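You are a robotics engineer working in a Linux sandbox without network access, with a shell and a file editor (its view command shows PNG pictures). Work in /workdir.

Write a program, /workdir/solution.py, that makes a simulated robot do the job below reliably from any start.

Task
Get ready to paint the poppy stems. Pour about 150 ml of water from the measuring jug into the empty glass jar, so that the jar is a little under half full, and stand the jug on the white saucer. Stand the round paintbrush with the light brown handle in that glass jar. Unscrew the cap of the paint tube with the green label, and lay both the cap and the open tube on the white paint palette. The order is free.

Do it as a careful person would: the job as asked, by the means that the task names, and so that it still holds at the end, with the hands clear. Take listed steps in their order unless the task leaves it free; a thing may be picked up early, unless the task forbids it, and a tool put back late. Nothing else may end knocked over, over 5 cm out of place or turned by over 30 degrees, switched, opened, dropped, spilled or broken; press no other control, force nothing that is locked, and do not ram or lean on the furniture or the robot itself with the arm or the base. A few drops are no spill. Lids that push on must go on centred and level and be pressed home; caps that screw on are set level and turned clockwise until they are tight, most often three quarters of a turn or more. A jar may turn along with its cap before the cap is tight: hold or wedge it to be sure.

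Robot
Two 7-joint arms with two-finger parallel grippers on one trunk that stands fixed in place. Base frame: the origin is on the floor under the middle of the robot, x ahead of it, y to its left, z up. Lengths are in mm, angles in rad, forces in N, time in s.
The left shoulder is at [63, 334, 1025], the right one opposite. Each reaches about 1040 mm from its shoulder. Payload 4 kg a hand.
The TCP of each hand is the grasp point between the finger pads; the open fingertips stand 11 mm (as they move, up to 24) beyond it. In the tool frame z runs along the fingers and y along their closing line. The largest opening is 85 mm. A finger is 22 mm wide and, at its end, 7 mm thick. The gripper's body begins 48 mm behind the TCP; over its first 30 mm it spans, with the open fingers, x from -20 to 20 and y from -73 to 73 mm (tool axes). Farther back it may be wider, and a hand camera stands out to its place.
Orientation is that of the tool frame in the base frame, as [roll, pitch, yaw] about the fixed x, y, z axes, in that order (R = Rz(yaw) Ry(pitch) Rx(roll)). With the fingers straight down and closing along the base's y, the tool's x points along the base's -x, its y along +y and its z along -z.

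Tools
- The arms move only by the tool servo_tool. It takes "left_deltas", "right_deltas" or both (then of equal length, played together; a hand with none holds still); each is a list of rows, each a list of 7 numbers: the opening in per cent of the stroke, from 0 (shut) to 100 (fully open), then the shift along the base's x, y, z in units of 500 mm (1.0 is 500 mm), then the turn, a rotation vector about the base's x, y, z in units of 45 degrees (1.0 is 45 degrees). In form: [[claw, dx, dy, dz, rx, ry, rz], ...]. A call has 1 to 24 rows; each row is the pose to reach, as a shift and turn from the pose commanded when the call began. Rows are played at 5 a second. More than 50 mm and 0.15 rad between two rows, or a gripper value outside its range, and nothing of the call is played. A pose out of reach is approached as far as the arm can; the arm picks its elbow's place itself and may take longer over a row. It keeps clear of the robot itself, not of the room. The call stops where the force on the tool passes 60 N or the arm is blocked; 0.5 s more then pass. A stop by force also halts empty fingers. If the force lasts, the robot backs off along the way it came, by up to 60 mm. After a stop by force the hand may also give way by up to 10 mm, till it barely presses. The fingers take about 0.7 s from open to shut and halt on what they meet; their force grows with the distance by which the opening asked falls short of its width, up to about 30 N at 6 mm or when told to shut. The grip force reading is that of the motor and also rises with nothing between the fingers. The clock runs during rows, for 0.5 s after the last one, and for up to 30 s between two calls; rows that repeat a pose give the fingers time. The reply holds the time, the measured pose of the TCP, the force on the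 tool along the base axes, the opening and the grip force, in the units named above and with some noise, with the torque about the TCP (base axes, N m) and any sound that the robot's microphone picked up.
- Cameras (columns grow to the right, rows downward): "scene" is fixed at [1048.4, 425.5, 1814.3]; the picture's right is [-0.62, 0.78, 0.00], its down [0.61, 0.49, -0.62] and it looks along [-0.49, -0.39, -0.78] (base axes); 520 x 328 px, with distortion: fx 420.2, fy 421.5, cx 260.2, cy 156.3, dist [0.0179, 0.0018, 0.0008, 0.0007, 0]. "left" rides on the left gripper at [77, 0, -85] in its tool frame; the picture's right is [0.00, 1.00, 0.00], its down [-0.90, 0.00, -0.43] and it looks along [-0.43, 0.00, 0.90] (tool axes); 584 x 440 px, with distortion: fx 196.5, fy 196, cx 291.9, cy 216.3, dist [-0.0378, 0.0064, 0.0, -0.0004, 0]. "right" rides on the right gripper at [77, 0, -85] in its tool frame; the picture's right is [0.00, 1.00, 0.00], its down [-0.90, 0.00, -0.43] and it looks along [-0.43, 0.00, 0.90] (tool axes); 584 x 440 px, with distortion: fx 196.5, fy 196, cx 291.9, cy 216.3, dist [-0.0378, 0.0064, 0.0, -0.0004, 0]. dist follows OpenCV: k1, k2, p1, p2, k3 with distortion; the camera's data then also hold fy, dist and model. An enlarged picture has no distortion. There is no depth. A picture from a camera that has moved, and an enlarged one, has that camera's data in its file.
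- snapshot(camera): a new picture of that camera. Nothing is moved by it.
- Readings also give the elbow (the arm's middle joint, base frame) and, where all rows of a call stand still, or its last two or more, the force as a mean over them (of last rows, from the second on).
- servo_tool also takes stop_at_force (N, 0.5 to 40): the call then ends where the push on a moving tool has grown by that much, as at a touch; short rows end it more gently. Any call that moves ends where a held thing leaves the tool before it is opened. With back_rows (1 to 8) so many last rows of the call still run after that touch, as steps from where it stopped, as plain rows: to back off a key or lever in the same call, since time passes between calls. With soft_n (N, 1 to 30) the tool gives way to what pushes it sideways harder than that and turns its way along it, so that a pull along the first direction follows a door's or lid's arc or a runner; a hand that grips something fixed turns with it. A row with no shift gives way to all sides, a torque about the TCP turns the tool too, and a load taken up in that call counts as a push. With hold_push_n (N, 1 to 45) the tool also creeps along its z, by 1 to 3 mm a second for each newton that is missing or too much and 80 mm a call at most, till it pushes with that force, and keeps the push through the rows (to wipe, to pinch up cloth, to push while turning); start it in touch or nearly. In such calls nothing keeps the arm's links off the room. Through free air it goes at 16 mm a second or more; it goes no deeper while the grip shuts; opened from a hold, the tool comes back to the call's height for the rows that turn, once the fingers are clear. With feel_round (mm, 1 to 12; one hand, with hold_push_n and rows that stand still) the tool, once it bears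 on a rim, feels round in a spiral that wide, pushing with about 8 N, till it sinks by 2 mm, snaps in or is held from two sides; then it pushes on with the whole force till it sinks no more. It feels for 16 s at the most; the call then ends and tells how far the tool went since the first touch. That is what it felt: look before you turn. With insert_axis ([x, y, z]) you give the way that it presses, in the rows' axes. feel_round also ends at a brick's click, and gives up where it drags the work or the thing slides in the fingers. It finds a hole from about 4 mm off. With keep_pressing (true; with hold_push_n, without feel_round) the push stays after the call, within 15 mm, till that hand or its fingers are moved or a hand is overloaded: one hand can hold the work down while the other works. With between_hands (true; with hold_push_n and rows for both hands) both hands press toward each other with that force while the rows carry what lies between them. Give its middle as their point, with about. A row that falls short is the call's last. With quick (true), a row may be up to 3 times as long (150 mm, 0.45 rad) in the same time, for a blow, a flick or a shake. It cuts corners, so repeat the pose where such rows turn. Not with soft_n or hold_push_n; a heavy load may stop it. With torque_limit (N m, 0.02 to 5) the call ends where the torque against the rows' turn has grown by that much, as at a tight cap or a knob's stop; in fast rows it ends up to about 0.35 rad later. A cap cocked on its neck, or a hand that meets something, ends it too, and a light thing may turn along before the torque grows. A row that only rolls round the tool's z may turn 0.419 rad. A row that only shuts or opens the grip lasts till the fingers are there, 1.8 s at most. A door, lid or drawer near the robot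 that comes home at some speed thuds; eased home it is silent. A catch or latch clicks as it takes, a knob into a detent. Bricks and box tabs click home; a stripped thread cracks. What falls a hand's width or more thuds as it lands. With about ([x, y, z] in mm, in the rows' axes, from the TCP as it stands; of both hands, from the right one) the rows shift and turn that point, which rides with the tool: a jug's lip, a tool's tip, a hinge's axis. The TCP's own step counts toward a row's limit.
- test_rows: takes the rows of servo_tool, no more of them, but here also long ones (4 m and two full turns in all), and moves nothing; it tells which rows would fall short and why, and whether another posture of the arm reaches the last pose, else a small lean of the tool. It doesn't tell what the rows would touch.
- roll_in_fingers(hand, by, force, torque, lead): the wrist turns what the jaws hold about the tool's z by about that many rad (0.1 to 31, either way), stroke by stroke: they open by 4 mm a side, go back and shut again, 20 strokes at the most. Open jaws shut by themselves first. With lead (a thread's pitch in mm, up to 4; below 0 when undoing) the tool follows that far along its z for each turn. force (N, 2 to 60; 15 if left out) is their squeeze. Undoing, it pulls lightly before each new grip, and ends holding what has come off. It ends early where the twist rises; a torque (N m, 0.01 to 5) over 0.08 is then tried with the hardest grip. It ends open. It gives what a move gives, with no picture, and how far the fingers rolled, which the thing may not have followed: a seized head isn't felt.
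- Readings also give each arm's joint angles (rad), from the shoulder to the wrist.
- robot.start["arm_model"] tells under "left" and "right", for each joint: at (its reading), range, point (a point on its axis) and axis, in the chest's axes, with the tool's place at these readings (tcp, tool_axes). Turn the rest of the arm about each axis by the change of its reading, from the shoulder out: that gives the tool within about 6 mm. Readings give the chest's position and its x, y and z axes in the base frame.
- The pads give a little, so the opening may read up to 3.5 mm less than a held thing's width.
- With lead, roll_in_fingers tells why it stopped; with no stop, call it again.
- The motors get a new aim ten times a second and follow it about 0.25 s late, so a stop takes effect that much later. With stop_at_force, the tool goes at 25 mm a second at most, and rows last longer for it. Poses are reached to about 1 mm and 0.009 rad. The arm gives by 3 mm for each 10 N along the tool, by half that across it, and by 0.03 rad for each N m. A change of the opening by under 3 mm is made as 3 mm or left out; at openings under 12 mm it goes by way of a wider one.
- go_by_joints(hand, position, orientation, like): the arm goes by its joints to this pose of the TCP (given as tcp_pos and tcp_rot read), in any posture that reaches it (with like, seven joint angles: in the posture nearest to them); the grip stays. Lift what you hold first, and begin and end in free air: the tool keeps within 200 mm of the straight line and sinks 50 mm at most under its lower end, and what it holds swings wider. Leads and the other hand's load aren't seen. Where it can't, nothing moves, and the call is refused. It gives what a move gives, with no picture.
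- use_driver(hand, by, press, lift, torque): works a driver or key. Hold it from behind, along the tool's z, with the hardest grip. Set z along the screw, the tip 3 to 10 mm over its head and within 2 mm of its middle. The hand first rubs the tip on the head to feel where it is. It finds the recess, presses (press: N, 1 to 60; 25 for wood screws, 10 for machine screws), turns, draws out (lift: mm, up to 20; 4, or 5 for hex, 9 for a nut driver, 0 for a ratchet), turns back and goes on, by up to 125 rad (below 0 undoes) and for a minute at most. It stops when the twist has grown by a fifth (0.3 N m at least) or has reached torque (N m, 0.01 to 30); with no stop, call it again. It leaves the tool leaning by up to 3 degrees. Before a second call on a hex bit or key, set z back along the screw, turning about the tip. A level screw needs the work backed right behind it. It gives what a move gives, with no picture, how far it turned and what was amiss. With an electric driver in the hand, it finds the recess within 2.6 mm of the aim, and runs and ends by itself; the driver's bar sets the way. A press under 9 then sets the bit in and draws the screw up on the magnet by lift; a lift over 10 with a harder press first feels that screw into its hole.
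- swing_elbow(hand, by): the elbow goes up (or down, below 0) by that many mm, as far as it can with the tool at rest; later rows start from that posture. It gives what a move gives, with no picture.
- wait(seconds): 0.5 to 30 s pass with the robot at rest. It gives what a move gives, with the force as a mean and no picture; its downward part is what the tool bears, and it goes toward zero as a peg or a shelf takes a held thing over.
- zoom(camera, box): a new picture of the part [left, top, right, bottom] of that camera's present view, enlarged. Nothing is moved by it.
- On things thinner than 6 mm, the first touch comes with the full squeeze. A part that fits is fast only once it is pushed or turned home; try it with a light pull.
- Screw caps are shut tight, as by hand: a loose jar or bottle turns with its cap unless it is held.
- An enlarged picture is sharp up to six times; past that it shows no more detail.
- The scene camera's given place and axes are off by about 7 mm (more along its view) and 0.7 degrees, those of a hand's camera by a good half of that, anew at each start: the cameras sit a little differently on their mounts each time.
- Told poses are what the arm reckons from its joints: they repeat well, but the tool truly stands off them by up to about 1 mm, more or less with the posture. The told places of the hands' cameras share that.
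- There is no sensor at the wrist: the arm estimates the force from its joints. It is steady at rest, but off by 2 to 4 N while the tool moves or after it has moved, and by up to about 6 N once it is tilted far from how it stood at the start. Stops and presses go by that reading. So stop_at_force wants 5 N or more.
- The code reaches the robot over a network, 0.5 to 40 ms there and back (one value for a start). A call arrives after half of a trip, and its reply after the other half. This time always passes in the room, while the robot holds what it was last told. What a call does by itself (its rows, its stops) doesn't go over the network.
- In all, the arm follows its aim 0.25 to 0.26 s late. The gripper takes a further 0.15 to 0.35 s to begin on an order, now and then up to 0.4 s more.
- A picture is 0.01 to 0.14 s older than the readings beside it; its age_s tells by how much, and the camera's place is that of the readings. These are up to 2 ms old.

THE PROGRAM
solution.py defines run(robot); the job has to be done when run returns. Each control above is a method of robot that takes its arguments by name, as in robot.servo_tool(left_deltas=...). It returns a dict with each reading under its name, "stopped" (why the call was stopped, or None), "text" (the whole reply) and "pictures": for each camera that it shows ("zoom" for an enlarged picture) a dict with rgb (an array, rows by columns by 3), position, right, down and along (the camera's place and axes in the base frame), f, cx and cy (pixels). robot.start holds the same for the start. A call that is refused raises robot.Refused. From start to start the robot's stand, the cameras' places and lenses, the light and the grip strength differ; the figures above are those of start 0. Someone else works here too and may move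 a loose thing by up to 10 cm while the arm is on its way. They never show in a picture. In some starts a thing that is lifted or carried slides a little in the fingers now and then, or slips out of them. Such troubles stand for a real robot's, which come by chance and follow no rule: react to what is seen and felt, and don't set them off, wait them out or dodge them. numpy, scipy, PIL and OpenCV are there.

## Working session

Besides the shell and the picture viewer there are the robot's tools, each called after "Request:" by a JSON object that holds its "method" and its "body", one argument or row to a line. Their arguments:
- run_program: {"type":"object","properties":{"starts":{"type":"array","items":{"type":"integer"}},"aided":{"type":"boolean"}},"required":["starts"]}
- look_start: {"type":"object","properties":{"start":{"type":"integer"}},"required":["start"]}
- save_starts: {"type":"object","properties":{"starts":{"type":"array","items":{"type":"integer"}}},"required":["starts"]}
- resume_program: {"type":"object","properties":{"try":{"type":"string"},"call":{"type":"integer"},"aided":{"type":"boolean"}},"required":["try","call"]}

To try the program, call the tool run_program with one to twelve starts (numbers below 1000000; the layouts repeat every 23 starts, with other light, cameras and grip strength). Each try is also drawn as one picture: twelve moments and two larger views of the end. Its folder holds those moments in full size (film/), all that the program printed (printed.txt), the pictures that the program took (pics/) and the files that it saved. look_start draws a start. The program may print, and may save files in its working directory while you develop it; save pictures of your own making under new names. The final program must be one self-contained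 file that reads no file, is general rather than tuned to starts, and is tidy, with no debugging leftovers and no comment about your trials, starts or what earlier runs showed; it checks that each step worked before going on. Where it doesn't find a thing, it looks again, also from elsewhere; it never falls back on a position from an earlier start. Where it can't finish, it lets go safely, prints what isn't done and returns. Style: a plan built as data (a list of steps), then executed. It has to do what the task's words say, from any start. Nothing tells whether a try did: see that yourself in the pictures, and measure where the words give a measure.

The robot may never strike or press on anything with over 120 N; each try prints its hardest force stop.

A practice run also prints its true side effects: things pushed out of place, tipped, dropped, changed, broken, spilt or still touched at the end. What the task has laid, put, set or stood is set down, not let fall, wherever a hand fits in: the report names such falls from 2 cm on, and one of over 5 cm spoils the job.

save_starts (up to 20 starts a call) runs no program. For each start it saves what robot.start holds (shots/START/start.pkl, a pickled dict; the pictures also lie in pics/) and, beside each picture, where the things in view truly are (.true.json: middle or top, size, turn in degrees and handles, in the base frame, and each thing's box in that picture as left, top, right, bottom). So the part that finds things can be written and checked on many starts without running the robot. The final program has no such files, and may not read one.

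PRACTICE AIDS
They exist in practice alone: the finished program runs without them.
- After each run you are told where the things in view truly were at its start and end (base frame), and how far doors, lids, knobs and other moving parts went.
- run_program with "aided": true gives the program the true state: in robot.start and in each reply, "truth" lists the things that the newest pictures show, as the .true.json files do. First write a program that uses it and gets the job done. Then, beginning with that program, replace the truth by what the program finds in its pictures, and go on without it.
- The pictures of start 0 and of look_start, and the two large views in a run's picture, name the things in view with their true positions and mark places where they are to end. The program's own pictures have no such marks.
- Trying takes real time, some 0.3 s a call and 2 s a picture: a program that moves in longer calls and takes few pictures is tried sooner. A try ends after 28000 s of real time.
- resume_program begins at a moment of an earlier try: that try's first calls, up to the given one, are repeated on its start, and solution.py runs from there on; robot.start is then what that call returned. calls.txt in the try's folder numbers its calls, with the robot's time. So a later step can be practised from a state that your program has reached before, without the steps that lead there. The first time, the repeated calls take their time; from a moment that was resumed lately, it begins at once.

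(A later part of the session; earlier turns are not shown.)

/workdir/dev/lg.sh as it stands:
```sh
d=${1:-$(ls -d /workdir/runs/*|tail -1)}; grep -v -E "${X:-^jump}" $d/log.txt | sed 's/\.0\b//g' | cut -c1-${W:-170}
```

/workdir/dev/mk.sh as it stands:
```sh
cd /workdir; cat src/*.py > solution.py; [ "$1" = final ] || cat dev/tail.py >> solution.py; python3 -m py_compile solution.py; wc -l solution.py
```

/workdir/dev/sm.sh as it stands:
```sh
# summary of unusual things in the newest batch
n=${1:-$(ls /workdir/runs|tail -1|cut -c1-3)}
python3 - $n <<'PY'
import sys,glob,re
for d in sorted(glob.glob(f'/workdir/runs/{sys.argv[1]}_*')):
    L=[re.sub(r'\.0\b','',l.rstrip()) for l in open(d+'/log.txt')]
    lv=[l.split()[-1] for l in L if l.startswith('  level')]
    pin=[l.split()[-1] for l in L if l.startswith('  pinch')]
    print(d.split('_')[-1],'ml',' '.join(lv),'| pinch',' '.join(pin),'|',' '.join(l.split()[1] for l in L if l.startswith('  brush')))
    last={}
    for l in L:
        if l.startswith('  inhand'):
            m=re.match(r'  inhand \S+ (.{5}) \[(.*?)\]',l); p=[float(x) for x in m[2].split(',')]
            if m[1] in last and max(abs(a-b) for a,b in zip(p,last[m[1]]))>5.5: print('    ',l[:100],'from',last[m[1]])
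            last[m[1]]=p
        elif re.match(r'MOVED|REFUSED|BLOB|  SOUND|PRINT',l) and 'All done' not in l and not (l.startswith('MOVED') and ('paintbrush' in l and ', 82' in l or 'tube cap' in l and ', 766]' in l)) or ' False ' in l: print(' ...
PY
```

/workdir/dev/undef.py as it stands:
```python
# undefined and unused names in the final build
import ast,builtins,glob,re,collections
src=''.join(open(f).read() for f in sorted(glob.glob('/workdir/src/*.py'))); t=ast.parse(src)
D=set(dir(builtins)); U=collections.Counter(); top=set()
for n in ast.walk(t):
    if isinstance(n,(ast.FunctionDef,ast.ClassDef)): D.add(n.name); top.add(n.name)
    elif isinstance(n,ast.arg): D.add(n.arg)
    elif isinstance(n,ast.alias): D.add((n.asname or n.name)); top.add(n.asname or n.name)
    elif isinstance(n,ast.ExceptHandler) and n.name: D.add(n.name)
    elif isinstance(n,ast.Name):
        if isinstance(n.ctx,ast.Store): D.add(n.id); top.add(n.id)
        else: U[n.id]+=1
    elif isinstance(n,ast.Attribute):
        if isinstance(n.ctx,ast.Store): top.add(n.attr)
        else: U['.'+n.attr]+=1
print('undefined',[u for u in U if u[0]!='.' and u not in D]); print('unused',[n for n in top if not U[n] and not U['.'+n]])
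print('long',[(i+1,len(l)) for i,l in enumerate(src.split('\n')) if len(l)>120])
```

```bash
cd /workdir; X=zzzz bash dev/lg.sh runs/053_start3 | sed -n '15,75p' | cut -c1-140; bash dev/sm.sh 053
```

```text
  see 010_take_tube_r paint tube True 0.67 shift 0.7 err [ 0.9 -2.5  5.5] 0.3
jump right 113.5 [513, -134, 966] [0.13, 0.46, -0.09, 1.59, -0.35, 1.05, 1.54] [245, -310, 1402]
  see 011_take_tube_r paint tube True 0.65 shift 0.9 err [ 1.3 -1.7  5. ] 0.1
  stop 121.2 in row 12 (right hand): the force on the tool change [514.4, -134, 775.7]
  pinch 1.5 20.1 3.2
  pinch 1.9 20.1 3.7
  pinch 2.3 20.1 4.8
  inhand 131.2  tube [-15, -1, 18] z 794 2 87 gap 20.1 3.6
unscrew_cap 131.2 cpu 35
jump right 136.1 [520, 0, 966] [0.15, 0.61, -0.04, 1.72, -1.12, 1, 2.12] [297, -299, 1371]
jump left 152 [519, 156, 1027] [-0.31, 0.54, -0.21, 1.66, -0.89, 1.27, 2.11] [262, 401, 1387]
  follow 012_unscrew_cap_r [0.29, 0.03] [0.29, 0.03] tcp [8, -1, 28] err [ 0.5 -1.   1.1] was [ 0.5 -1.   1.1] tilt 32.5/54
  roll ]|fingers rolled: -11.345|strokes: 4|stopped: it has come off its thread and is still held gaps 12.2 20.1 3.5
  inhand 203.1 e cap [-1, -1, 17] z 991 -58 55 gap 12.2 22.3
take_cap 205.3 cpu 36
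lay_cap 205.3 cpu 36
  inhand 215.8 e cap [-2, -1, 14] z 1062 93 1 gap 12.2 22.4
jump left 215.8 [440, 358, 1076] [0.05, 0.17, 0.15, 1.58, -0.02, 1.4, 0.05] [131, 332, 1440]
  see 014_lay_cap_l palette True 0.45 shift 1.5 err [ 2.8 -0.8  1.2] -0.1
jump left 217.8 [571, 404, 966] [-0.16, 0.55, -0.03, 1.37, 0.02, 1.22, 0.13] [277, 371, 1383]
  see 015_lay_cap_l palette True 0.31 shift 1.4 err [3.3 0.5 1.2] -0.2
  stop 224.1 in row 10 (left hand): the force on the tool changed [570.8, 403.1, 785.1]
MOVED 227 tube cap [570, 404, 773] 90 -> [582, 397, 767] 54 98 tcp [571, 403, 785] [519, 2, 943]
check_cap 228.9 cpu 36
jump left 232.1 [494, 394, 966] [-0.15, 0.38, -0, 1.65, 0, 1.11, 0.01] [213, 359, 1416]
  see 016_check_cap_l cap False 0.34 shift 2.7 err [ 3.  12.6 14.2] -0
jump right 240.9 [444, -367, 1100] [-0.04, 0.17, 0.08, 1.49, -0.01, 1.48, 0.12] [133, -338, 1439]
jump left 244.1 [543, 336, 1091] [-0.02, 0.41, 0, 1.19, 0, 1.54, 0.01] [228, 338, 1410]
jump left 248.6 [562, 182, 1092] [0.68, 0.68, 0.42, 0.86, 0.16, 1.79, 1.27] [271, 168, 1351]
jump left 261.1 [545, 255, 1091] [0.56, 0.48, 0.72, 1.18, -0.31, 1.59, -2.78] [232, 231, 1396]
jump left 263.9 [417, 128, 1059] [0.81, 0.02, 0.08, 1.9, 0.36, 0.92, -2.47] [69, 329, 1446]
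jump left 272.2 [439, 359, 1076] [-0.04, 0.17, 0.04, 1.58, -0, 1.4, 0.02] [130, 339, 1440]
  see 021_check_cap_l palette True 0.46 shift 0.3 err [ 3.1 -0.8  1.2] -0
take_tube 272.2 cpu 38
INJECT drop_tube2
  inhand 274.3  tube [-202, 155, 1092] z 7 -98 87 gap 45.6 0.2
lay_tube 277.6 cpu 38
  see 022_lay_tube_l palette True 0.46 shift 0 err [ 3.  -0.8  1.2] -0.1
jump left 283.8 [441, 435, 1100] [-0.21, 0.19, 0.09, 1.47, -0.02, 1.48, -1.8] [138, 352, 1438]
  inhand 287.2  tube [-1223, 265, 402] z 7 -98 87 gap 20.4 0.1
jump right 287.2 [581, 312, 966] [0.92, 1.02, 0.15, 0.59, -0.16, 1.02, 0.06] [280, -47, 1246]
  inhand 288.6  tube [-1189, 260, 340] z 7 -98 87 gap 20.4 0
  see 023_lay_tube_r palette True 0.3 shift 2.2 err [1.6 0.8 1.2] -0.2
  inhand 291  tube [-1144, 253, 258] z 7 -98 87 gap 20.4 0.1
PRINT lay_tube: the paint tube did not stay in the fingers
take_tube 292.4 cpu 38
jump right 296.2 [496, 206, 966] [0.93, 0.79, 0.12, 0.95, -0.1, 1.14, 0.06] [243, -91, 1319]
  see 024_take_tube_r paint tube False -0.06 shift 6.9 err [217.7 862.5  18. ] 67.5
jump right 299.8 [478, 184, 1063] [0.91, 0.69, 0.06, 0.84, -0.04, 1.35, 0.02] [229, -121, 1349]
jump right 303.3 [628, -328, 1090] [0.01, 0.65, 0.04, 0.79, -0.03, 1.7, 0.02] [315, -332, 1360]
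jump right 307.9 [625, -173, 1091] [0.51, 0.91, 0.22, 0.38, 0.26, 2.01, 1.31] [353, -172, 1282]
jump right 312.4 [599, -286, 1090] [-0.17, 0.63, -0.58, 0.92, 0.33, 1.66, 2.6] [299, -378, 1368]
jump right 327.5 [516, -81, 1061] [0.67, 0.36, -0, 1.42, 0.32, 1.19, -2.33] [181, -242, 1418]
jump right 333.6 [568, -58, 1090] [0.47, 0.69, -0.07, 0.73, 0.05, 1.73, -0.51] [301, -215, 1350]
PRINT take_tube: the paint tube was not found
take_tube 333.6 cpu 42
jump right 338.3 [496, 206, 966] [0.94, 0.8, 0.12, 0.95, -0.1, 1.14, 0.05] [242, -90, 1319]
  see 031_take_tube_r paint tube False -0.04 shift 6.7 err [217.3 862.7  15.5] 67.4
jump right 341.9 [478, 184, 1063] [0.91, 0.69, 0.06, 0.83, -0.06, 1.36, 0.04] [230, -122, 1349]
jump right 345.5 [628, -328, 1090] [0.01, 0.65, 0.01, 0.79, -0.01, 1.7, 0] [316, -334, 1359]
jump right 350.1 [625, -173, 1091] [0.51, 0.92, 0.22, 0.36, 0.26, 2.02, 1.3] [355, -172, 1280]
start0 ml  | pinch 4 3.4 5.4 | 
       inhand 157.7  tube [58, 1, 41] z 962 0 55 gap 34.3 0 from [-14.0, 1.0, 18.0]
       inhand 159  tube [119, -0, 61] z 998 -1 54 gap 34.3 0 from [58.0, 1.0, 41.0]
     MOVED 169.1 sap green paint tube [520, 120, 998] -1 -> [510, -135, 933] 0 52 tcp [510, -92, 967] [445, -368, 1100]
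     MOVED 171 sap green paint tube [510, -135, 933] 0 -> [511, -135, 790] 1 52 tcp [510, -92, 824] [445, -368, 1100]
     MOVED 176.5 sap green paint tube [511, -135, 790] 1 -> [511, -143, 757] 1 81 tcp [510, -92, 774] [445, -368, 1100]
     MOVED 179.2 tube cap [511, -104, 763] 1 -> [511, -104, 759] 1 87 tcp [511, -92, 774] [445, -368, 1100]
     PRINT unscrew_cap: the tube went along with its cap
       inhand 219.7  tube [-13, 0, 19] z 794 1 87 gap 19.9 5.5 from [119.0, -0.0, 61.0]
     MOVED 219.7 tube cap [512, -104, 759] 1 -> [511, -104, 796] 1 87 tcp [443, 435, 1100] [511, -136, 816]
     MOVED 221.7 tube cap [511, -104, 796] 1 -> [511, -104, 947] 1 87 tcp [443, 435, 1100] [512, -136, 966]
     MOVED 224.7 tube cap [511, -104, 947] 1 -> [519, 38, 966] 1 55 tcp [443, 435, 1100] [520, -0, 967]
     MOVED 225.9 tube cap [519, 38, 966] 1 -> [519, 38, 941] 1 55 tcp [443, 435, 1100] [520, 0, 942]
     MOVED 288 tube cap [519, 38, 941] 1 -> [518, 46, 948] -58 55 tcp [517, 58, 956] [519, 2, 943]
start14 ml  | pinch 4.6 0.2 5.9 | 
       inhand 156.7  tube [54, -0, 41] z 958 -1 55 gap 34.5 0.1 from [-17.0, -1.0, 18.0]
       inhand 158  tube [118, -1, 60] z 996 -1 55 gap 34.5 0 from [54.0, -0.0, 41.0]
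     MOVED 168.2 sap green paint tube [520, 119, 996] -1 -> [462, -184, 930] 1 52 tcp [461, -140, 966] [445, -368, 1100]
     MOVED 170.1 sap green paint tube [462, -184, 930] 1 -> [461, -184, 789] 1 52 tcp [460, -140, 825] [445, -368, 1100]
     MOVED 175.6 sap green paint tube [461, -184, 789] 1 -> [461, -193, 757] 1 82 tcp [460, -141, 774] [445, -368, 1100]
     MOVED 178.2 tube cap [461, -154, 763] 1 -> [461, -153, 759] 1 87 tcp [461, -140, 775] [445, -368, 1100]
     PRINT unscrew_cap: the tube went along with its cap
       inhand 219.4  tube [-17, -1, 18] z 794 -1 87 gap 19.7 5.1 from [118.0, -1.0, 60.0]
     MOVED 219.4 tube cap [462, -153, 759] -1 -> [462, -154, 796] -1 87 tcp [442, 435, 1100] [463, -183, 816]
     MOVED 221.1 tube cap [462, -154, 796] -1 -> [462, -153, 945] -1 87 tcp [442, 435, 1100] [462, -182, 966]
     MOVED 224 tube cap [462, -153, 945] -1 -> [520, 36, 964] -1 55 tcp [442, 435, 1100] [520, 0, 966]
     MOVED 225.1 tube cap [520, 36, 964] -1 -> [521, 36, 938] -1 55 tcp [442, 435, 1100] [520, -0, 941]
     MOVED 286.8 tube cap [520, 36, 938] -1 -> [519, 44, 943] -58 55 tcp [520, 58, 952] [520, 2, 942]
start3 ml  | pinch 3.2 3.7 4.8 | 
     MOVED 227 tube cap [570, 404, 773] 90 -> [582, 397, 767] 54 98 tcp [571, 403, 785] [519, 2, 943]
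       see 016_check_cap_l cap False 0.34 shift 2.7 err [ 3.  12.6 14.2] -0
       inhand 274.3  tube [-202, 155, 1092] z 7 -98 87 gap 45.6 0.2 from [-15.0, -1.0, 18.0]
       inhand 287.2  tube [-1223, 265, 402] z 7 -98 87 gap 20.4 0.1 from [-202.0, 155.0, 1092.0]
       inhand 288.6  tube [-1189, 260, 340] z 7 -98 87 gap 20.4 0 from [-1223.0, 265.0, 402.0]
       inhand 291  tube [-1144, 253, 258] z 7 -98 87 gap 20.4 0.1 from [-1189.0, 260.0, 340.0]
     PRINT lay_tube: the paint tube did not stay in the fingers
       see 024_take_tube_r paint tube False -0.06 shift 6.9 err [217.7 862.5  18. ] 67.5
     PRINT take_tube: the paint tube was not found
       see 031_take_tube_r paint tube False -0.04 shift 6.7 err [217.3 862.7  15.5] 67.4
     PRINT take_tube: the paint tube was not found
       see 038_take_tube_r paint tube False -0.01 shift 23.9 err [205.4 890.6   8.9] 52
     PRINT take_tube: the paint tube was not found
       see 045_take_tube_r paint tube False -0.02 shift 7.5 err [216.5 861.7  20.1] 66.8
     PRINT take_tube: the paint tube was not found
       see 052_take_tube_r paint tube False -0.04 shift 7.2 err [216.7 862.   18.8] 66.8
     PRINT take_tube: the paint tube was not found
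       see 059_check_cap_l cap False 0.35 shift 2.7 err [-0.5  1.1 10.3] -0
     PRINT Not done: the open tube is on the palette
start4 ml  | pinch 2.5 4.6 3.4 4.4 | 
     MOVED 136 round paintbrush [528, -76, 769] 168 -> [184, -28, 49] 166 90 tcp [442, 434, 1100] [540, -60, 941]
       inhand 136  tube [-103, 62, 136] z 773 94 87 gap 45.2 0.1 from [-17.0, -1.0, 18.0]
       inhand 140.2  tube [-120, 62, 153] z 773 94 87 gap 20.3 0.1 from [-103.0, 62.0, 136.0]
       inhand 141.9  tube [-174, 83, 90] z 773 94 87 gap 20.3 0.2 from [-120.0, 62.0, 153.0]
       inhand 143  tube [-154, 82, 75] z 773 94 87 gap 20.3 0.1 from [-174.0, 83.0, 90.0]
     PRINT unscrew_cap: the paint tube did not stay in the fingers
       see 012_take_tube_r paint tube False -0.04 shift 6 err [ 73.  -52.1   9.9] -97.8
       inhand 177  tube [-18, 1, 19] z 810 94 87 gap 19.9 4.6 from [-154.0, 82.0, 75.0]
```

```bash
cd /workdir; bash dev/mk.sh; python3 dev/undef.py; python3 -m py_compile solution.py && echo ok
```

```text
1494 solution.py
undefined []
unused ['run', '_', '__init__']
long []
ok
```

Request:
{"method": "run_program", "body": {
  "starts": [63,64,65,66,67,68,69,70,71,72,73,74],
  "aided": true
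}}

```text
start 63: the program ran to its end; ended at 503 s after 202 calls; force stops 0; side effects: none; picture: runs/054_start63/film.png
truly, at the start (base frame, mm): measuring jug middle [530.0, -295.0, 822.0], turned -90.0 degrees; glass jar middle [590.0, -160.0, 802.0], turned -90.0 degrees; saucer middle [730.0, -410.0, 760.0], turned -90.0 degrees; round paintbrush middle [528.0, -26.0, 769.0], turned 168.0 degrees; sap green paint tube middle [461.0, -143.0, 757.0], turned 1.0 degrees; paint palette middle [467.0, 366.0, 765.0], turned -84.0 degrees; poppy page middle [539.0, 69.0, 765.0], turned to -0.0 degrees (shut 0.0, open 160.0); sketchbook middle [533.0, 80.0, 761.0], turned -61.0 degrees; tube cap middle [460.0, -104.0, 759.0], turned 1.0 degrees
truly, at the end (base frame, mm): measuring jug middle [718.0, -400.0, 834.0], turned 135.0 degrees; glass jar middle [590.0, -160.0, 802.0], turned -90.0 degrees; saucer middle [729.0, -410.0, 760.0], turned -90.0 degrees; round paintbrush middle [592.0, -150.0, 825.0], turned -35.0 degrees; sap green paint tube middle [526.0, 305.0, 768.0], turned -36.0 degrees; paint palette middle [466.0, 365.0, 765.0], turned -85.0 degrees; tube cap middle [521.0, 404.0, 766.0], turned 90.0 degrees; palette lid middle [466.0, 362.0, 754.0], turned -84.0 degrees; pencil sketch middle [514.0, 641.0, 750.0], its own corners [[397.0, 780.0, 751.0], [422.0, 484.0, 750.0], [631.0, 502.0, 750.0], [606.0, 798.0, 750.0]], 100% lying open; terracotta water pot middle [695.0, 280.0, 795.0], turned -90.0 degrees
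truly, parts that move: poppy page turns from 0 (shut) to 160 (open) degrees: -0 at the start, -0 to -0 on the way, -0 at the end; bamboo slats turns from 62 (shut) to 0 (open) degrees: 62.3 at the start, 62.3 to 62.3 on the way, 62.3 at the end; bamboo slats turns from 115 (shut) to 0 (open) degrees: 115.5 at the start, 115.5 to 115.5 on the way, 115.5 at the end; bamboo slats turns from 30 (shut) to 0 (open) degrees: 2.3 at the start, 2.3 to 2.3 on the way, 2.3 at the end; bamboo slats turns from 30 (shut) to 0 (open) degrees: -0 at the start, -0 to -0 on the way, -0 at the end; bamboo slats turns from 30 (shut) to 0 (open) degrees: 0 at the start, 0 to 0 on the way, 0 at the end; bamboo slats turns from 34 (shut) to 0 (open) degrees: 33.7 at the start, 33.7 to 33.7 on the way, 33.7 at the end
All done.

start 64: the program ran to its end; ended at 493 s after 199 calls; force stops 0; side effects: none; picture: runs/054_start64/film.png
truly, at the start (base frame, mm): measuring jug middle [530.0, -295.0, 822.0], turned -90.0 degrees; glass jar middle [590.0, -160.0, 802.0], turned -90.0 degrees; saucer middle [730.0, -410.0, 760.0], turned -90.0 degrees; round paintbrush middle [528.0, -26.0, 769.0], turned 168.0 degrees; sap green paint tube middle [461.0, -143.0, 757.0], turned 1.0 degrees; paint palette middle [467.0, 366.0, 765.0], turned -84.0 degrees; poppy page middle [539.0, 69.0, 765.0], turned to -0.0 degrees (shut 0.0, open 160.0); sketchbook middle [533.0, 80.0, 761.0], turned -61.0 degrees; tube cap middle [460.0, -104.0, 759.0], turned 1.0 degrees
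truly, at the end (base frame, mm): measuring jug middle [718.0, -398.0, 834.0], turned 135.0 degrees; glass jar middle [590.0, -160.0, 802.0], turned -90.0 degrees; saucer middle [729.0, -410.0, 760.0], turned -91.0 degrees; round paintbrush middle [594.0, -151.0, 825.0], turned -39.0 degrees; sap green paint tube middle [526.0, 305.0, 768.0], turned -36.0 degrees; paint palette middle [467.0, 366.0, 765.0], turned -84.0 degrees; tube cap middle [521.0, 404.0, 766.0], turned 90.0 degrees; palette lid middle [466.0, 362.0, 754.0], turned -84.0 degrees; pencil sketch middle [514.0, 641.0, 750.0], its own corners [[397.0, 780.0, 751.0], [422.0, 484.0, 750.0], [631.0, 502.0, 750.0], [606.0, 798.0, 750.0]], 100% lying open; terracotta water pot middle [695.0, 280.0, 795.0], turned -90.0 degrees
truly, parts that move: poppy page turns from 0 (shut) to 160 (open) degrees: -0 at the start, -0 to -0 on the way, -0 at the end; wooden paint box lid turns from 0 (shut) to 112 (open) degrees: 112 at the start, 112 to 112 on the way, 112 at the end; bamboo slats turns from 62 (shut) to 0 (open) degrees: 62.3 at the start, 62.3 to 62.3 on the way, 62.3 at the end; bamboo slats turns from 115 (shut) to 0 (open) degrees: 115.5 at the start, 115.5 to 115.5 on the way, 115.5 at the end; bamboo slats turns from 30 (shut) to 0 (open) degrees: 2.3 at the start, 2.3 to 2.3 on the way, 2.3 at the end; bamboo slats turns from 30 (shut) to 0 (open) degrees: -0 at the start, -0 to -0 on the way, -0 at the end; bamboo slats turns from 115 (shut) to 0 (open) degrees: 115.5 at the start, 115.5 to 115.5 on the way, 115.5 at the end; bamboo slats turns from 30 (shut) to 0 (open) degrees: 0 at the start, 0 to 0 on the way, 0 at the end
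All done.

start 65: the program ran to its end; ended at 513 s after 207 calls; force stops 0; side effects: none; picture: runs/054_start65/film.png
truly, at the start (base frame, mm): measuring jug middle [530.0, -295.0, 822.0], turned -90.0 degrees; glass jar middle [590.0, -160.0, 802.0], turned -90.0 degrees; saucer middle [730.0, -410.0, 760.0], turned -90.0 degrees; round paintbrush middle [528.0, -26.0, 769.0], turned 168.0 degrees; sap green paint tube middle [461.0, -143.0, 757.0], turned 1.0 degrees; paint palette middle [467.0, 366.0, 765.0], turned -84.0 degrees; poppy page middle [539.0, 69.0, 765.0], turned to -0.0 degrees (shut 0.0, open 160.0); sketchbook middle [533.0, 80.0, 761.0], turned -61.0 degrees; tube cap middle [460.0, -104.0, 759.0], turned 1.0 degrees; palette lid middle [466.0, 362.0, 754.0], turned -84.0 degrees; terracotta water pot middle [695.0, 280.0, 795.0], turned -90.0 degrees; violet paint tube middle [712.0, 175.0, 760.0], turned 6.0 degrees; cobalt blue paint tube middle [739.0, 178.0, 765.0], turned -41.0 degrees; mauve paint tube middle [748.0, 155.0, 767.0], turned -51.0 degrees; orange paint tube middle [737.0, 105.0, 754.0], turned -82.0 degrees
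truly, at the end (base frame, mm): measuring jug middle [719.0, -400.0, 834.0], turned 135.0 degrees; glass jar middle [590.0, -160.0, 802.0], turned -90.0 degrees; saucer middle [729.0, -410.0, 760.0], turned -90.0 degrees; round paintbrush middle [593.0, -150.0, 825.0], turned -32.0 degrees; sap green paint tube middle [529.0, 309.0, 768.0], turned -37.0 degrees; paint palette middle [467.0, 366.0, 765.0], turned -84.0 degrees; tube cap middle [523.0, 404.0, 766.0], turned 90.0 degrees; palette lid middle [466.0, 362.0, 754.0], turned -84.0 degrees; pencil sketch middle [514.0, 641.0, 750.0], its own corners [[397.0, 780.0, 751.0], [422.0, 484.0, 750.0], [631.0, 502.0, 750.0], [606.0, 798.0, 750.0]], 100% lying open; terracotta water pot middle [695.0, 280.0, 795.0], turned -90.0 degrees
truly, parts that move: poppy page turns from 0 (shut) to 160 (open) degrees: -0 at the start, -0 to -0 on the way, -0 at the end; wooden paint box lid turns from 0 (shut) to 112 (open) degrees: 112 at the start, 112 to 112 on the way, 112 at the end; bamboo slats turns from 62 (shut) to 0 (open) degrees: 62.3 at the start, 62.3 to 62.3 on the way, 62.3 at the end; bamboo slats turns from 115 (shut) to 0 (open) degrees: 115.5 at the start, 115.5 to 115.5 on the way, 115.5 at the end; bamboo slats turns from 30 (shut) to 0 (open) degrees: 2.3 at the start, 2.3 to 2.3 on the way, 2.3 at the end; bamboo slats turns from 30 (shut) to 0 (open) degrees: -0 at the start, -0 to -0 on the way, -0 at the end; bamboo slats turns from 30 (shut) to 0 (open) degrees: 0 at the start, 0 to 0 on the way, 0 at the end
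All done.

start 66: the program ran to its end; ended at 503 s after 202 calls; force stops 0; side effects: none; picture: runs/054_start66/film.png
truly, at the start (base frame, mm): measuring jug middle [530.0, -295.0, 822.0], turned -90.0 degrees; glass jar middle [590.0, -160.0, 802.0], turned -90.0 degrees; saucer middle [730.0, -410.0, 760.0], turned -90.0 degrees; round paintbrush middle [528.0, -26.0, 769.0], turned 168.0 degrees; sap green paint tube middle [461.0, -143.0, 757.0], turned 1.0 degrees; paint palette middle [467.0, 366.0, 765.0], turned -84.0 degrees; tube cap middle [460.0, -104.0, 759.0], turned 1.0 degrees; poppy page middle [539.0, 69.0, 765.0], turned to -0.0 degrees (shut 0.0, open 160.0); sketchbook middle [533.0, 80.0, 761.0], turned -61.0 degrees
truly, at the end (base frame, mm): measuring jug middle [718.0, -400.0, 834.0], turned 134.0 degrees; glass jar middle [590.0, -160.0, 802.0], turned -90.0 degrees; saucer middle [729.0, -410.0, 760.0], turned -90.0 degrees; round paintbrush middle [593.0, -151.0, 825.0], turned -36.0 degrees; sap green paint tube middle [527.0, 304.0, 768.0], turned -36.0 degrees; paint palette middle [467.0, 366.0, 765.0], turned -84.0 degrees; tube cap middle [522.0, 402.0, 766.0], turned 90.0 degrees; palette lid middle [466.0, 362.0, 754.0], turned -84.0 degrees; pencil sketch middle [514.0, 641.0, 750.0], its own corners [[397.0, 780.0, 751.0], [422.0, 484.0, 750.0], [631.0, 502.0, 750.0], [606.0, 798.0, 750.0]], 100% lying open; terracotta water pot middle [695.0, 280.0, 795.0], turned -90.0 degrees
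truly, parts that move: poppy page turns from 0 (shut) to 160 (open) degrees: -0 at the start, -0 to -0 on the way, -0 at the end; wooden paint box lid turns from 0 (shut) to 112 (open) degrees: 112 at the start, 112 to 112 on the way, 112 at the end; bamboo slats turns from 62 (shut) to 0 (open) degrees: 62.3 at the start, 62.3 to 62.3 on the way, 62.3 at the end; bamboo slats turns from 115 (shut) to 0 (open) degrees: 115.5 at the start, 115.5 to 115.5 on the way, 115.5 at the end; bamboo slats turns from 30 (shut) to 0 (open) degrees: 2.3 at the start, 2.3 to 2.3 on the way, 2.3 at the end; bamboo slats turns from 30 (shut) to 0 (open) degrees: -0 at the start, -0 to -0 on the way, -0 at the end; bamboo slats turns from 30 (shut) to 0 (open) degrees: 0 at the start, 0 to 0 on the way, 0 at the end; bamboo slats turns from 34 (shut) to 0 (open) degrees: 33.7 at the start, 33.7 to 33.7 on the way, 33.7 at the end
All done.

start 67: the program ran to its end; ended at 496 s after 198 calls; force stops 0; side effects: none; picture: runs/054_start67/film.png
truly, at the start (base frame, mm): measuring jug middle [530.0, -295.0, 822.0], turned -90.0 degrees; glass jar middle [590.0, -160.0, 802.0], turned -90.0 degrees; saucer middle [730.0, -410.0, 760.0], turned -90.0 degrees; round paintbrush middle [528.0, -26.0, 769.0], turned 168.0 degrees; sap green paint tube middle [461.0, -143.0, 757.0], turned 1.0 degrees; paint palette middle [467.0, 366.0, 765.0], turned -84.0 degrees; poppy page middle [539.0, 69.0, 765.0], turned to -0.0 degrees (shut 0.0, open 160.0); sketchbook middle [533.0, 80.0, 761.0], turned -61.0 degrees; tube cap middle [460.0, -104.0, 759.0], turned 1.0 degrees
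truly, at the end (base frame, mm): measuring jug middle [721.0, -401.0, 834.0], turned 133.0 degrees; glass jar middle [590.0, -160.0, 802.0], turned -90.0 degrees; saucer middle [731.0, -410.0, 760.0], turned -90.0 degrees; round paintbrush middle [593.0, -151.0, 825.0], turned -51.0 degrees; sap green paint tube middle [526.0, 307.0, 768.0], turned -36.0 degrees; paint palette middle [467.0, 366.0, 765.0], turned -84.0 degrees; tube cap middle [518.0, 406.0, 766.0], turned 90.0 degrees; palette lid middle [466.0, 362.0, 754.0], turned -84.0 degrees; pencil sketch middle [514.0, 641.0, 750.0], its own corners [[397.0, 780.0, 751.0], [422.0, 484.0, 750.0], [631.0, 502.0, 750.0], [606.0, 798.0, 750.0]], 100% lying open; terracotta water pot middle [695.0, 280.0, 795.0], turned -90.0 degrees
truly, parts that move: poppy page turns from 0 (shut) to 160 (open) degrees: -0 at the start, -0 to -0 on the way, -0 at the end; brass hook turns from 0 (shut) to 80 (open) degrees: 80 at the start, 80 to 80 on the way, 80 at the end; wooden paint box lid turns from 0 (shut) to 112 (open) degrees: 112 at the start, 112 to 112 on the way, 112 at the end; bamboo slats turns from 62 (shut) to 0 (open) degrees: 62.3 at the start, 62.3 to 62.3 on the way, 62.3 at the end; bamboo slats turns from 115 (shut) to 0 (open) degrees: 115.5 at the start, 115.5 to 115.5 on the way, 115.5 at the end; bamboo slats turns from 30 (shut) to 0 (open) degrees: 2.3 at the start, 2.3 to 2.3 on the way, 2.3 at the end; bamboo slats turns from 30 (shut) to 0 (open) degrees: -0 at the start, -0 to -0 on the way, -0 at the end; bamboo slats turns from 30 (shut) to 0 (open) degrees: 0 at the start, 0 to 0 on the way, 0 at the end
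All done.

start 68: the program ran to its end; ended at 498 s after 198 calls; force stops 0; side effects: none; picture: runs/054_start68/film.png
truly, at the start (base frame, mm): measuring jug middle [530.0, -295.0, 822.0], turned -90.0 degrees; glass jar middle [590.0, -160.0, 802.0], turned -90.0 degrees; saucer middle [730.0, -410.0, 760.0], turned -90.0 degrees; round paintbrush middle [528.0, -26.0, 769.0], turned 168.0 degrees; sap green paint tube middle [461.0, -143.0, 757.0], turned 1.0 degrees; paint palette middle [467.0, 366.0, 765.0], turned -84.0 degrees; tube cap middle [460.0, -104.0, 759.0], turned 1.0 degrees; poppy page middle [539.0, 69.0, 765.0], turned to -0.0 degrees (shut 0.0, open 160.0); sketchbook middle [533.0, 80.0, 761.0], turned -61.0 degrees
truly, at the end (base frame, mm): measuring jug middle [719.0, -400.0, 834.0], turned 135.0 degrees; glass jar middle [590.0, -160.0, 802.0], turned -90.0 degrees; saucer middle [730.0, -410.0, 760.0], turned -90.0 degrees; round paintbrush middle [594.0, -151.0, 825.0], turned -30.0 degrees; sap green paint tube middle [529.0, 308.0, 768.0], turned -36.0 degrees; paint palette middle [467.0, 366.0, 765.0], turned -84.0 degrees; tube cap middle [524.0, 405.0, 766.0], turned 90.0 degrees; palette lid middle [466.0, 362.0, 754.0], turned -84.0 degrees; pencil sketch middle [514.0, 641.0, 750.0], its own corners [[397.0, 780.0, 751.0], [422.0, 484.0, 750.0], [631.0, 502.0, 750.0], [606.0, 798.0, 750.0]], 100% lying open; terracotta water pot middle [695.0, 280.0, 795.0], turned -90.0 degrees
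truly, parts that move: poppy page turns from 0 (shut) to 160 (open) degrees: -0 at the start, -0 to -0 on the way, -0 at the end; wooden paint box lid turns from 0 (shut) to 112 (open) degrees: 112 at the start, 112 to 112 on the way, 112 at the end; bamboo slats turns from 62 (shut) to 0 (open) degrees: 62.3 at the start, 62.3 to 62.3 on the way, 62.3 at the end; bamboo slats turns from 115 (shut) to 0 (open) degrees: 115.5 at the start, 115.5 to 115.5 on the way, 115.5 at the end; bamboo slats turns from 30 (shut) to 0 (open) degrees: 2.3 at the start, 2.3 to 2.3 on the way, 2.3 at the end; bamboo slats turns from 30 (shut) to 0 (open) degrees: -0 at the start, -0 to -0 on the way, -0 at the end; bamboo slats turns from 115 (shut) to 0 (open) degrees: 115.5 at the start, 115.5 to 115.5 on the way, 115.5 at the end; bamboo slats turns from 30 (shut) to 0 (open) degrees: 0 at the start, 0 to 0 on the way, 0 at the end
All done.

start 69: the program ran to its end; ended at 493 s after 198 calls; force stops 0; side effects: none; picture: runs/054_start69/film.png
truly, at the start (base frame, mm): measuring jug middle [580.0, -295.0, 822.0], turned -90.0 degrees; glass jar middle [640.0, -160.0, 802.0], turned -90.0 degrees; saucer middle [780.0, -410.0, 760.0], turned -90.0 degrees; round paintbrush middle [578.0, -26.0, 769.0], turned 168.0 degrees; sap green paint tube middle [511.0, -143.0, 757.0], turned 1.0 degrees; paint palette middle [517.0, 366.0, 765.0], turned -84.0 degrees; poppy page middle [589.0, 69.0, 765.0], turned to -0.0 degrees (shut 0.0, open 160.0); sketchbook middle [583.0, 80.0, 761.0], turned -61.0 degrees; tube cap middle [510.0, -104.0, 759.0], turned 1.0 degrees
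truly, at the end (base frame, mm): measuring jug middle [769.0, -400.0, 834.0], turned 134.0 degrees; glass jar middle [640.0, -160.0, 802.0], turned -90.0 degrees; saucer middle [779.0, -410.0, 760.0], turned -90.0 degrees; round paintbrush middle [644.0, -151.0, 825.0], turned -32.0 degrees; sap green paint tube middle [578.0, 310.0, 768.0], turned -39.0 degrees; paint palette middle [517.0, 365.0, 765.0], turned -84.0 degrees; palette lid middle [516.0, 362.0, 754.0], turned -84.0 degrees; tube cap middle [573.0, 405.0, 766.0], turned 90.0 degrees; pencil sketch middle [564.0, 641.0, 750.0], its own corners [[447.0, 780.0, 751.0], [472.0, 484.0, 750.0], [681.0, 502.0, 750.0], [656.0, 798.0, 750.0]], 100% lying open
truly, parts that move: poppy page turns from 0 (shut) to 160 (open) degrees: -0 at the start, -0 to -0 on the way, -0 at the end; brass hook turns from 0 (shut) to 80 (open) degrees: 80 at the start, 80 to 80 on the way, 80 at the end; bamboo slats turns from 62 (shut) to 0 (open) degrees: 62.3 at the start, 62.3 to 62.3 on the way, 62.3 at the end; bamboo slats turns from 115 (shut) to 0 (open) degrees: 115.5 at the start, 115.5 to 115.5 on the way, 115.5 at the end; bamboo slats turns from 62 (shut) to 0 (open) degrees: 62.3 at the start, 62.3 to 62.3 on the way, 62.3 at the end; bamboo slats turns from 30 (shut) to 0 (open) degrees: -0 at the start, -0 to -0 on the way, -0 at the end; bamboo slats turns from 115 (shut) to 0 (open) degrees: 115.5 at the start, 115.5 to 115.5 on the way, 115.5 at the end; bamboo slats turns from 30 (shut) to 0 (open) degrees: 2.3 at the start, 2.3 to 2.3 on the way, 2.3 at the end
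All done.

start 70: the program ran to its end; ended at 497 s after 200 calls; force stops 0; side effects: none; picture: runs/054_start70/film.png
truly, at the start (base frame, mm): measuring jug middle [530.0, -345.0, 822.0], turned -90.0 degrees; glass jar middle [590.0, -210.0, 802.0], turned -90.0 degrees; saucer middle [730.0, -460.0, 760.0], turned -90.0 degrees; round paintbrush middle [528.0, -76.0, 769.0], turned 168.0 degrees; sap green paint tube middle [461.0, -193.0, 757.0], turned 1.0 degrees; paint palette middle [467.0, 316.0, 765.0], turned -84.0 degrees; poppy page middle [539.0, 19.0, 765.0], turned to -0.0 degrees (shut 0.0, open 160.0); sketchbook middle [533.0, 30.0, 761.0], turned -61.0 degrees; tube cap middle [460.0, -154.0, 759.0], turned 1.0 degrees; palette lid middle [466.0, 312.0, 754.0], turned -84.0 degrees; terracotta water pot middle [695.0, 230.0, 795.0], turned -90.0 degrees; poppy study card middle [700.0, -280.0, 750.0], turned -86.0 degrees; violet paint tube middle [712.0, 125.0, 760.0], turned 6.0 degrees
truly, at the end (base frame, mm): measuring jug middle [718.0, -449.0, 834.0], turned 135.0 degrees; glass jar middle [590.0, -210.0, 802.0], turned -90.0 degrees; saucer middle [729.0, -460.0, 760.0], turned -90.0 degrees; round paintbrush middle [594.0, -202.0, 825.0], turned -32.0 degrees; sap green paint tube middle [525.0, 255.0, 768.0], turned -37.0 degrees; paint palette middle [467.0, 316.0, 765.0], turned -84.0 degrees; tube cap middle [520.0, 354.0, 766.0], turned 90.0 degrees; palette lid middle [466.0, 312.0, 754.0], turned -84.0 degrees; pencil sketch middle [514.0, 591.0, 750.0], its own corners [[397.0, 730.0, 751.0], [422.0, 434.0, 750.0], [631.0, 452.0, 750.0], [606.0, 748.0, 750.0]], 100% lying open; poppy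 study card middle [700.0, -280.0, 750.0], turned -86.0 degrees
truly, parts that move: poppy page turns from 0 (shut) to 160 (open) degrees: -0 at the start, -0 to -0 on the way, -0 at the end; brass hook turns from 0 (shut) to 80 (open) degrees: 80 at the start, 80 to 80 on the way, 80 at the end; bamboo slats turns from 62 (shut) to 0 (open) degrees: 62.3 at the start, 62.3 to 62.3 on the way, 62.3 at the end; bamboo slats turns from 30 (shut) to 0 (open) degrees: 2.3 at the start, 2.3 to 2.3 on the way, 2.3 at the end; bamboo slats turns from 115 (shut) to 0 (open) degrees: 115.5 at the start, 115.5 to 115.5 on the way, 115.5 at the end; bamboo slats turns from 30 (shut) to 0 (open) degrees: -0 at the start, -0 to -0 on the way, -0 at the end; bamboo slats turns from 30 (shut) to 0 (open) degrees: 0 at the start, 0 to 0 on the way, 0 at the end; bamboo slats turns from 34 (shut) to 0 (open) degrees: 33.7 at the start, 33.7 to 33.7 on the way, 33.7 at the end
All done.

start 71: the program ran to its end; ended at 499 s after 197 calls; force stops 0; side effects: none; picture: runs/054_start71/film.png
truly, at the start (base frame, mm): measuring jug middle [530.0, -295.0, 822.0], turned -90.0 degrees; glass jar middle [590.0, -160.0, 802.0], turned -90.0 degrees; saucer middle [730.0, -410.0, 760.0], turned -90.0 degrees; round paintbrush middle [528.0, -26.0, 769.0], turned 168.0 degrees; sap green paint tube middle [461.0, -143.0, 757.0], turned 1.0 degrees; paint palette middle [467.0, 366.0, 765.0], turned -84.0 degrees; tube cap middle [460.0, -104.0, 759.0], turned 1.0 degrees; poppy page middle [539.0, 69.0, 765.0], turned to -0.0 degrees (shut 0.0, open 160.0)
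truly, at the end (base frame, mm): measuring jug middle [716.0, -400.0, 835.0], turned 137.0 degrees; glass jar middle [590.0, -160.0, 802.0], turned -90.0 degrees; saucer middle [730.0, -411.0, 760.0], turned -89.0 degrees; round paintbrush middle [594.0, -151.0, 825.0], turned -29.0 degrees; sap green paint tube middle [525.0, 305.0, 768.0], turned -37.0 degrees; paint palette middle [467.0, 366.0, 765.0], turned -84.0 degrees; tube cap middle [521.0, 404.0, 766.0], turned 90.0 degrees; palette lid middle [466.0, 362.0, 754.0], turned -84.0 degrees; pencil sketch middle [514.0, 641.0, 750.0], its own corners [[397.0, 780.0, 751.0], [422.0, 484.0, 750.0], [631.0, 502.0, 750.0], [606.0, 798.0, 750.0]], 100% lying open; terracotta water pot middle [695.0, 280.0, 795.0], turned -90.0 degrees
truly, parts that move: poppy page turns from 0 (shut) to 160 (open) degrees: -0 at the start, -0 to -0 on the way, -0 at the end; wooden paint box lid turns from 0 (shut) to 112 (open) degrees: 112 at the start, 112 to 112 on the way, 112 at the end; bamboo slats turns from 62 (shut) to 0 (open) degrees: 62.3 at the start, 62.3 to 62.3 on the way, 62.3 at the end; bamboo slats turns from 115 (shut) to 0 (open) degrees: 115.5 at the start, 115.5 to 115.5 on the way, 115.5 at the end; bamboo slats turns from 30 (shut) to 0 (open) degrees: 2.3 at the start, 2.3 to 2.3 on the way, 2.3 at the end; bamboo slats turns from 30 (shut) to 0 (open) degrees: -0 at the start, -0 to -0 on the way, -0 at the end; bamboo slats turns from 115 (shut) to 0 (open) degrees: 115.5 at the start, 115.5 to 115.5 on the way, 115.5 at the end; bamboo slats turns from 30 (shut) to 0 (open) degrees: 0 at the start, 0 to 0 on the way, 0 at the end
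All done.

start 72: the program ran to its end; ended at 493 s after 198 calls; force stops 0; side effects: none; picture: runs/054_start72/film.png
truly, at the start (base frame, mm): measuring jug middle [580.0, -295.0, 822.0], turned -90.0 degrees; glass jar middle [640.0, -160.0, 802.0], turned -90.0 degrees; saucer middle [780.0, -410.0, 760.0], turned -90.0 degrees; round paintbrush middle [578.0, -26.0, 769.0], turned 168.0 degrees; sap green paint tube middle [511.0, -143.0, 757.0], turned 1.0 degrees; paint palette middle [517.0, 366.0, 765.0], turned -84.0 degrees; poppy page middle [589.0, 69.0, 765.0], turned to -0.0 degrees (shut 0.0, open 160.0); sketchbook middle [583.0, 80.0, 761.0], turned -61.0 degrees; tube cap middle [510.0, -104.0, 759.0], turned 1.0 degrees; palette lid middle [516.0, 362.0, 754.0], turned -84.0 degrees
truly, at the end (base frame, mm): measuring jug middle [768.0, -401.0, 834.0], turned 136.0 degrees; glass jar middle [640.0, -160.0, 802.0], turned -90.0 degrees; saucer middle [779.0, -411.0, 760.0], turned -89.0 degrees; round paintbrush middle [644.0, -151.0, 825.0], turned -32.0 degrees; sap green paint tube middle [577.0, 308.0, 768.0], turned -39.0 degrees; paint palette middle [517.0, 366.0, 765.0], turned -84.0 degrees; tube cap middle [572.0, 405.0, 766.0], turned 90.0 degrees; palette lid middle [516.0, 362.0, 754.0], turned -84.0 degrees; pencil sketch middle [564.0, 641.0, 750.0], its own corners [[447.0, 780.0, 751.0], [472.0, 484.0, 750.0], [681.0, 502.0, 750.0], [656.0, 798.0, 750.0]], 100% lying open
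truly, parts that move: poppy page turns from 0 (shut) to 160 (open) degrees: -0 at the start, -0 to -0 on the way, -0 at the end; bamboo slats turns from 115 (shut) to 0 (open) degrees: 115.5 at the start, 115.5 to 115.5 on the way, 115.5 at the end; bamboo slats turns from 62 (shut) to 0 (open) degrees: 62.3 at the start, 62.3 to 62.3 on the way, 62.3 at the end; bamboo slats turns from 30 (shut) to 0 (open) degrees: -0 at the start, -0 to -0 on the way, -0 at the end; bamboo slats turns from 30 (shut) to 0 (open) degrees: 2.3 at the start, 2.3 to 2.3 on the way, 2.3 at the end; bamboo slats turns from 30 (shut) to 0 (open) degrees: 0 at the start, 0 to 0 on the way, 0 at the end
All done.

start 73: the program ran to its end; ended at 503 s after 203 calls; force stops 0; side effects: none; picture: runs/054_start73/film.png
truly, at the start (base frame, mm): measuring jug middle [530.0, -345.0, 822.0], turned -90.0 degrees; glass jar middle [590.0, -210.0, 802.0], turned -90.0 degrees; saucer middle [730.0, -460.0, 760.0], turned -90.0 degrees; round paintbrush middle [528.0, -76.0, 769.0], turned 168.0 degrees; sap green paint tube middle [461.0, -193.0, 757.0], turned 1.0 degrees; paint palette middle [467.0, 316.0, 765.0], turned -84.0 degrees; poppy page middle [539.0, 19.0, 765.0], turned to -0.0 degrees (shut 0.0, open 160.0); sketchbook middle [533.0, 30.0, 761.0], turned -61.0 degrees; tube cap middle [460.0, -154.0, 759.0], turned 1.0 degrees; palette lid middle [466.0, 312.0, 754.0], turned -84.0 degrees; terracotta water pot middle [695.0, 230.0, 795.0], turned -90.0 degrees; violet paint tube middle [712.0, 125.0, 760.0], turned 6.0 degrees
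truly, at the end (base frame, mm): measuring jug middle [718.0, -450.0, 834.0], turned 136.0 degrees; glass jar middle [590.0, -210.0, 802.0], turned -90.0 degrees; saucer middle [729.0, -460.0, 760.0], turned -89.0 degrees; round paintbrush middle [594.0, -201.0, 825.0], turned -30.0 degrees; sap green paint tube middle [528.0, 259.0, 768.0], turned -38.0 degrees; paint palette middle [467.0, 316.0, 765.0], turned -84.0 degrees; tube cap middle [525.0, 354.0, 766.0], turned 90.0 degrees; palette lid middle [466.0, 312.0, 754.0], turned -84.0 degrees; pencil sketch middle [514.0, 591.0, 750.0], its own corners [[397.0, 730.0, 751.0], [422.0, 434.0, 750.0], [631.0, 452.0, 750.0], [606.0, 748.0, 750.0]], 100% lying open; poppy study card middle [700.0, -280.0, 750.0], turned -86.0 degrees
truly, parts that move: poppy page turns from 0 (shut) to 160 (open) degrees: -0 at the start, -0 to -0 on the way, -0 at the end; wooden paint box lid turns from 0 (shut) to 112 (open) degrees: 112 at the start, 112 to 112 on the way, 112 at the end; bamboo slats turns from 115 (shut) to 0 (open) degrees: 115.5 at the start, 115.5 to 115.5 on the way, 115.5 at the end; bamboo slats turns from 62 (shut) to 0 (open) degrees: 62.3 at the start, 62.3 to 62.3 on the way, 62.3 at the end; bamboo slats turns from 30 (shut) to 0 (open) degrees: 2.3 at the start, 2.3 to 2.3 on the way, 2.3 at the end; bamboo slats turns from 30 (shut) to 0 (open) degrees: -0 at the start, -0 to -0 on the way, -0 at the end; bamboo slats turns from 115 (shut) to 0 (open) degrees: 115.5 at the start, 115.5 to 115.5 on the way, 115.5 at the end; bamboo slats turns from 30 (shut) to 0 (open) degrees: 0 at the start, 0 to 0 on the way, 0 at the end
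All done.

start 74: the program ran to its end; ended at 494 s after 197 calls; force stops 0; side effects: none; picture: runs/054_start74/film.png
truly, at the start (base frame, mm): measuring jug middle [530.0, -295.0, 822.0], turned -90.0 degrees; glass jar middle [590.0, -160.0, 802.0], turned -90.0 degrees; saucer middle [730.0, -410.0, 760.0], turned -90.0 degrees; round paintbrush middle [528.0, -26.0, 769.0], turned 168.0 degrees; sap green paint tube middle [461.0, -143.0, 757.0], turned 1.0 degrees; paint palette middle [467.0, 366.0, 765.0], turned -84.0 degrees; poppy page middle [539.0, 69.0, 765.0], turned to -0.0 degrees (shut 0.0, open 160.0); sketchbook middle [533.0, 80.0, 761.0], turned -61.0 degrees; tube cap middle [460.0, -104.0, 759.0], turned 1.0 degrees
truly, at the end (base frame, mm): measuring jug middle [719.0, -399.0, 834.0], turned 134.0 degrees; glass jar middle [590.0, -160.0, 802.0], turned -90.0 degrees; saucer middle [729.0, -410.0, 760.0], turned -90.0 degrees; round paintbrush middle [594.0, -151.0, 825.0], turned -33.0 degrees; sap green paint tube middle [527.0, 306.0, 768.0], turned -37.0 degrees; paint palette middle [467.0, 366.0, 765.0], turned -84.0 degrees; tube cap middle [523.0, 404.0, 766.0], turned 90.0 degrees; palette lid middle [466.0, 362.0, 754.0], turned -84.0 degrees; pencil sketch middle [514.0, 641.0, 750.0], its own corners [[397.0, 780.0, 751.0], [422.0, 484.0, 750.0], [631.0, 502.0, 750.0], [606.0, 798.0, 750.0]], 100% lying open; terracotta water pot middle [695.0, 280.0, 795.0], turned -90.0 degrees
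truly, parts that move: poppy page turns from 0 (shut) to 160 (open) degrees: -0 at the start, -0 to -0 on the way, -0 at the end; brass hook turns from 0 (shut) to 80 (open) degrees: 80 at the start, 80 to 80 on the way, 80 at the end; bamboo slats turns from 62 (shut) to 0 (open) degrees: 62.3 at the start, 62.3 to 62.3 on the way, 62.3 at the end; bamboo slats turns from 115 (shut) to 0 (open) degrees: 115.5 at the start, 115.5 to 115.5 on the way, 115.5 at the end; bamboo slats turns from 30 (shut) to 0 (open) degrees: 2.3 at the start, 2.3 to 2.3 on the way, 2.3 at the end; bamboo slats turns from 30 (shut) to 0 (open) degrees: -0 at the start, -0 to -0 on the way, -0 at the end; bamboo slats turns from 115 (shut) to 0 (open) degrees: 115.5 at the start, 115.5 to 115.5 on the way, 115.5 at the end; bamboo slats turns from 30 (shut) to 0 (open) degrees: 0 at the start, 0 to 0 on the way, 0 at the end
All done.
```

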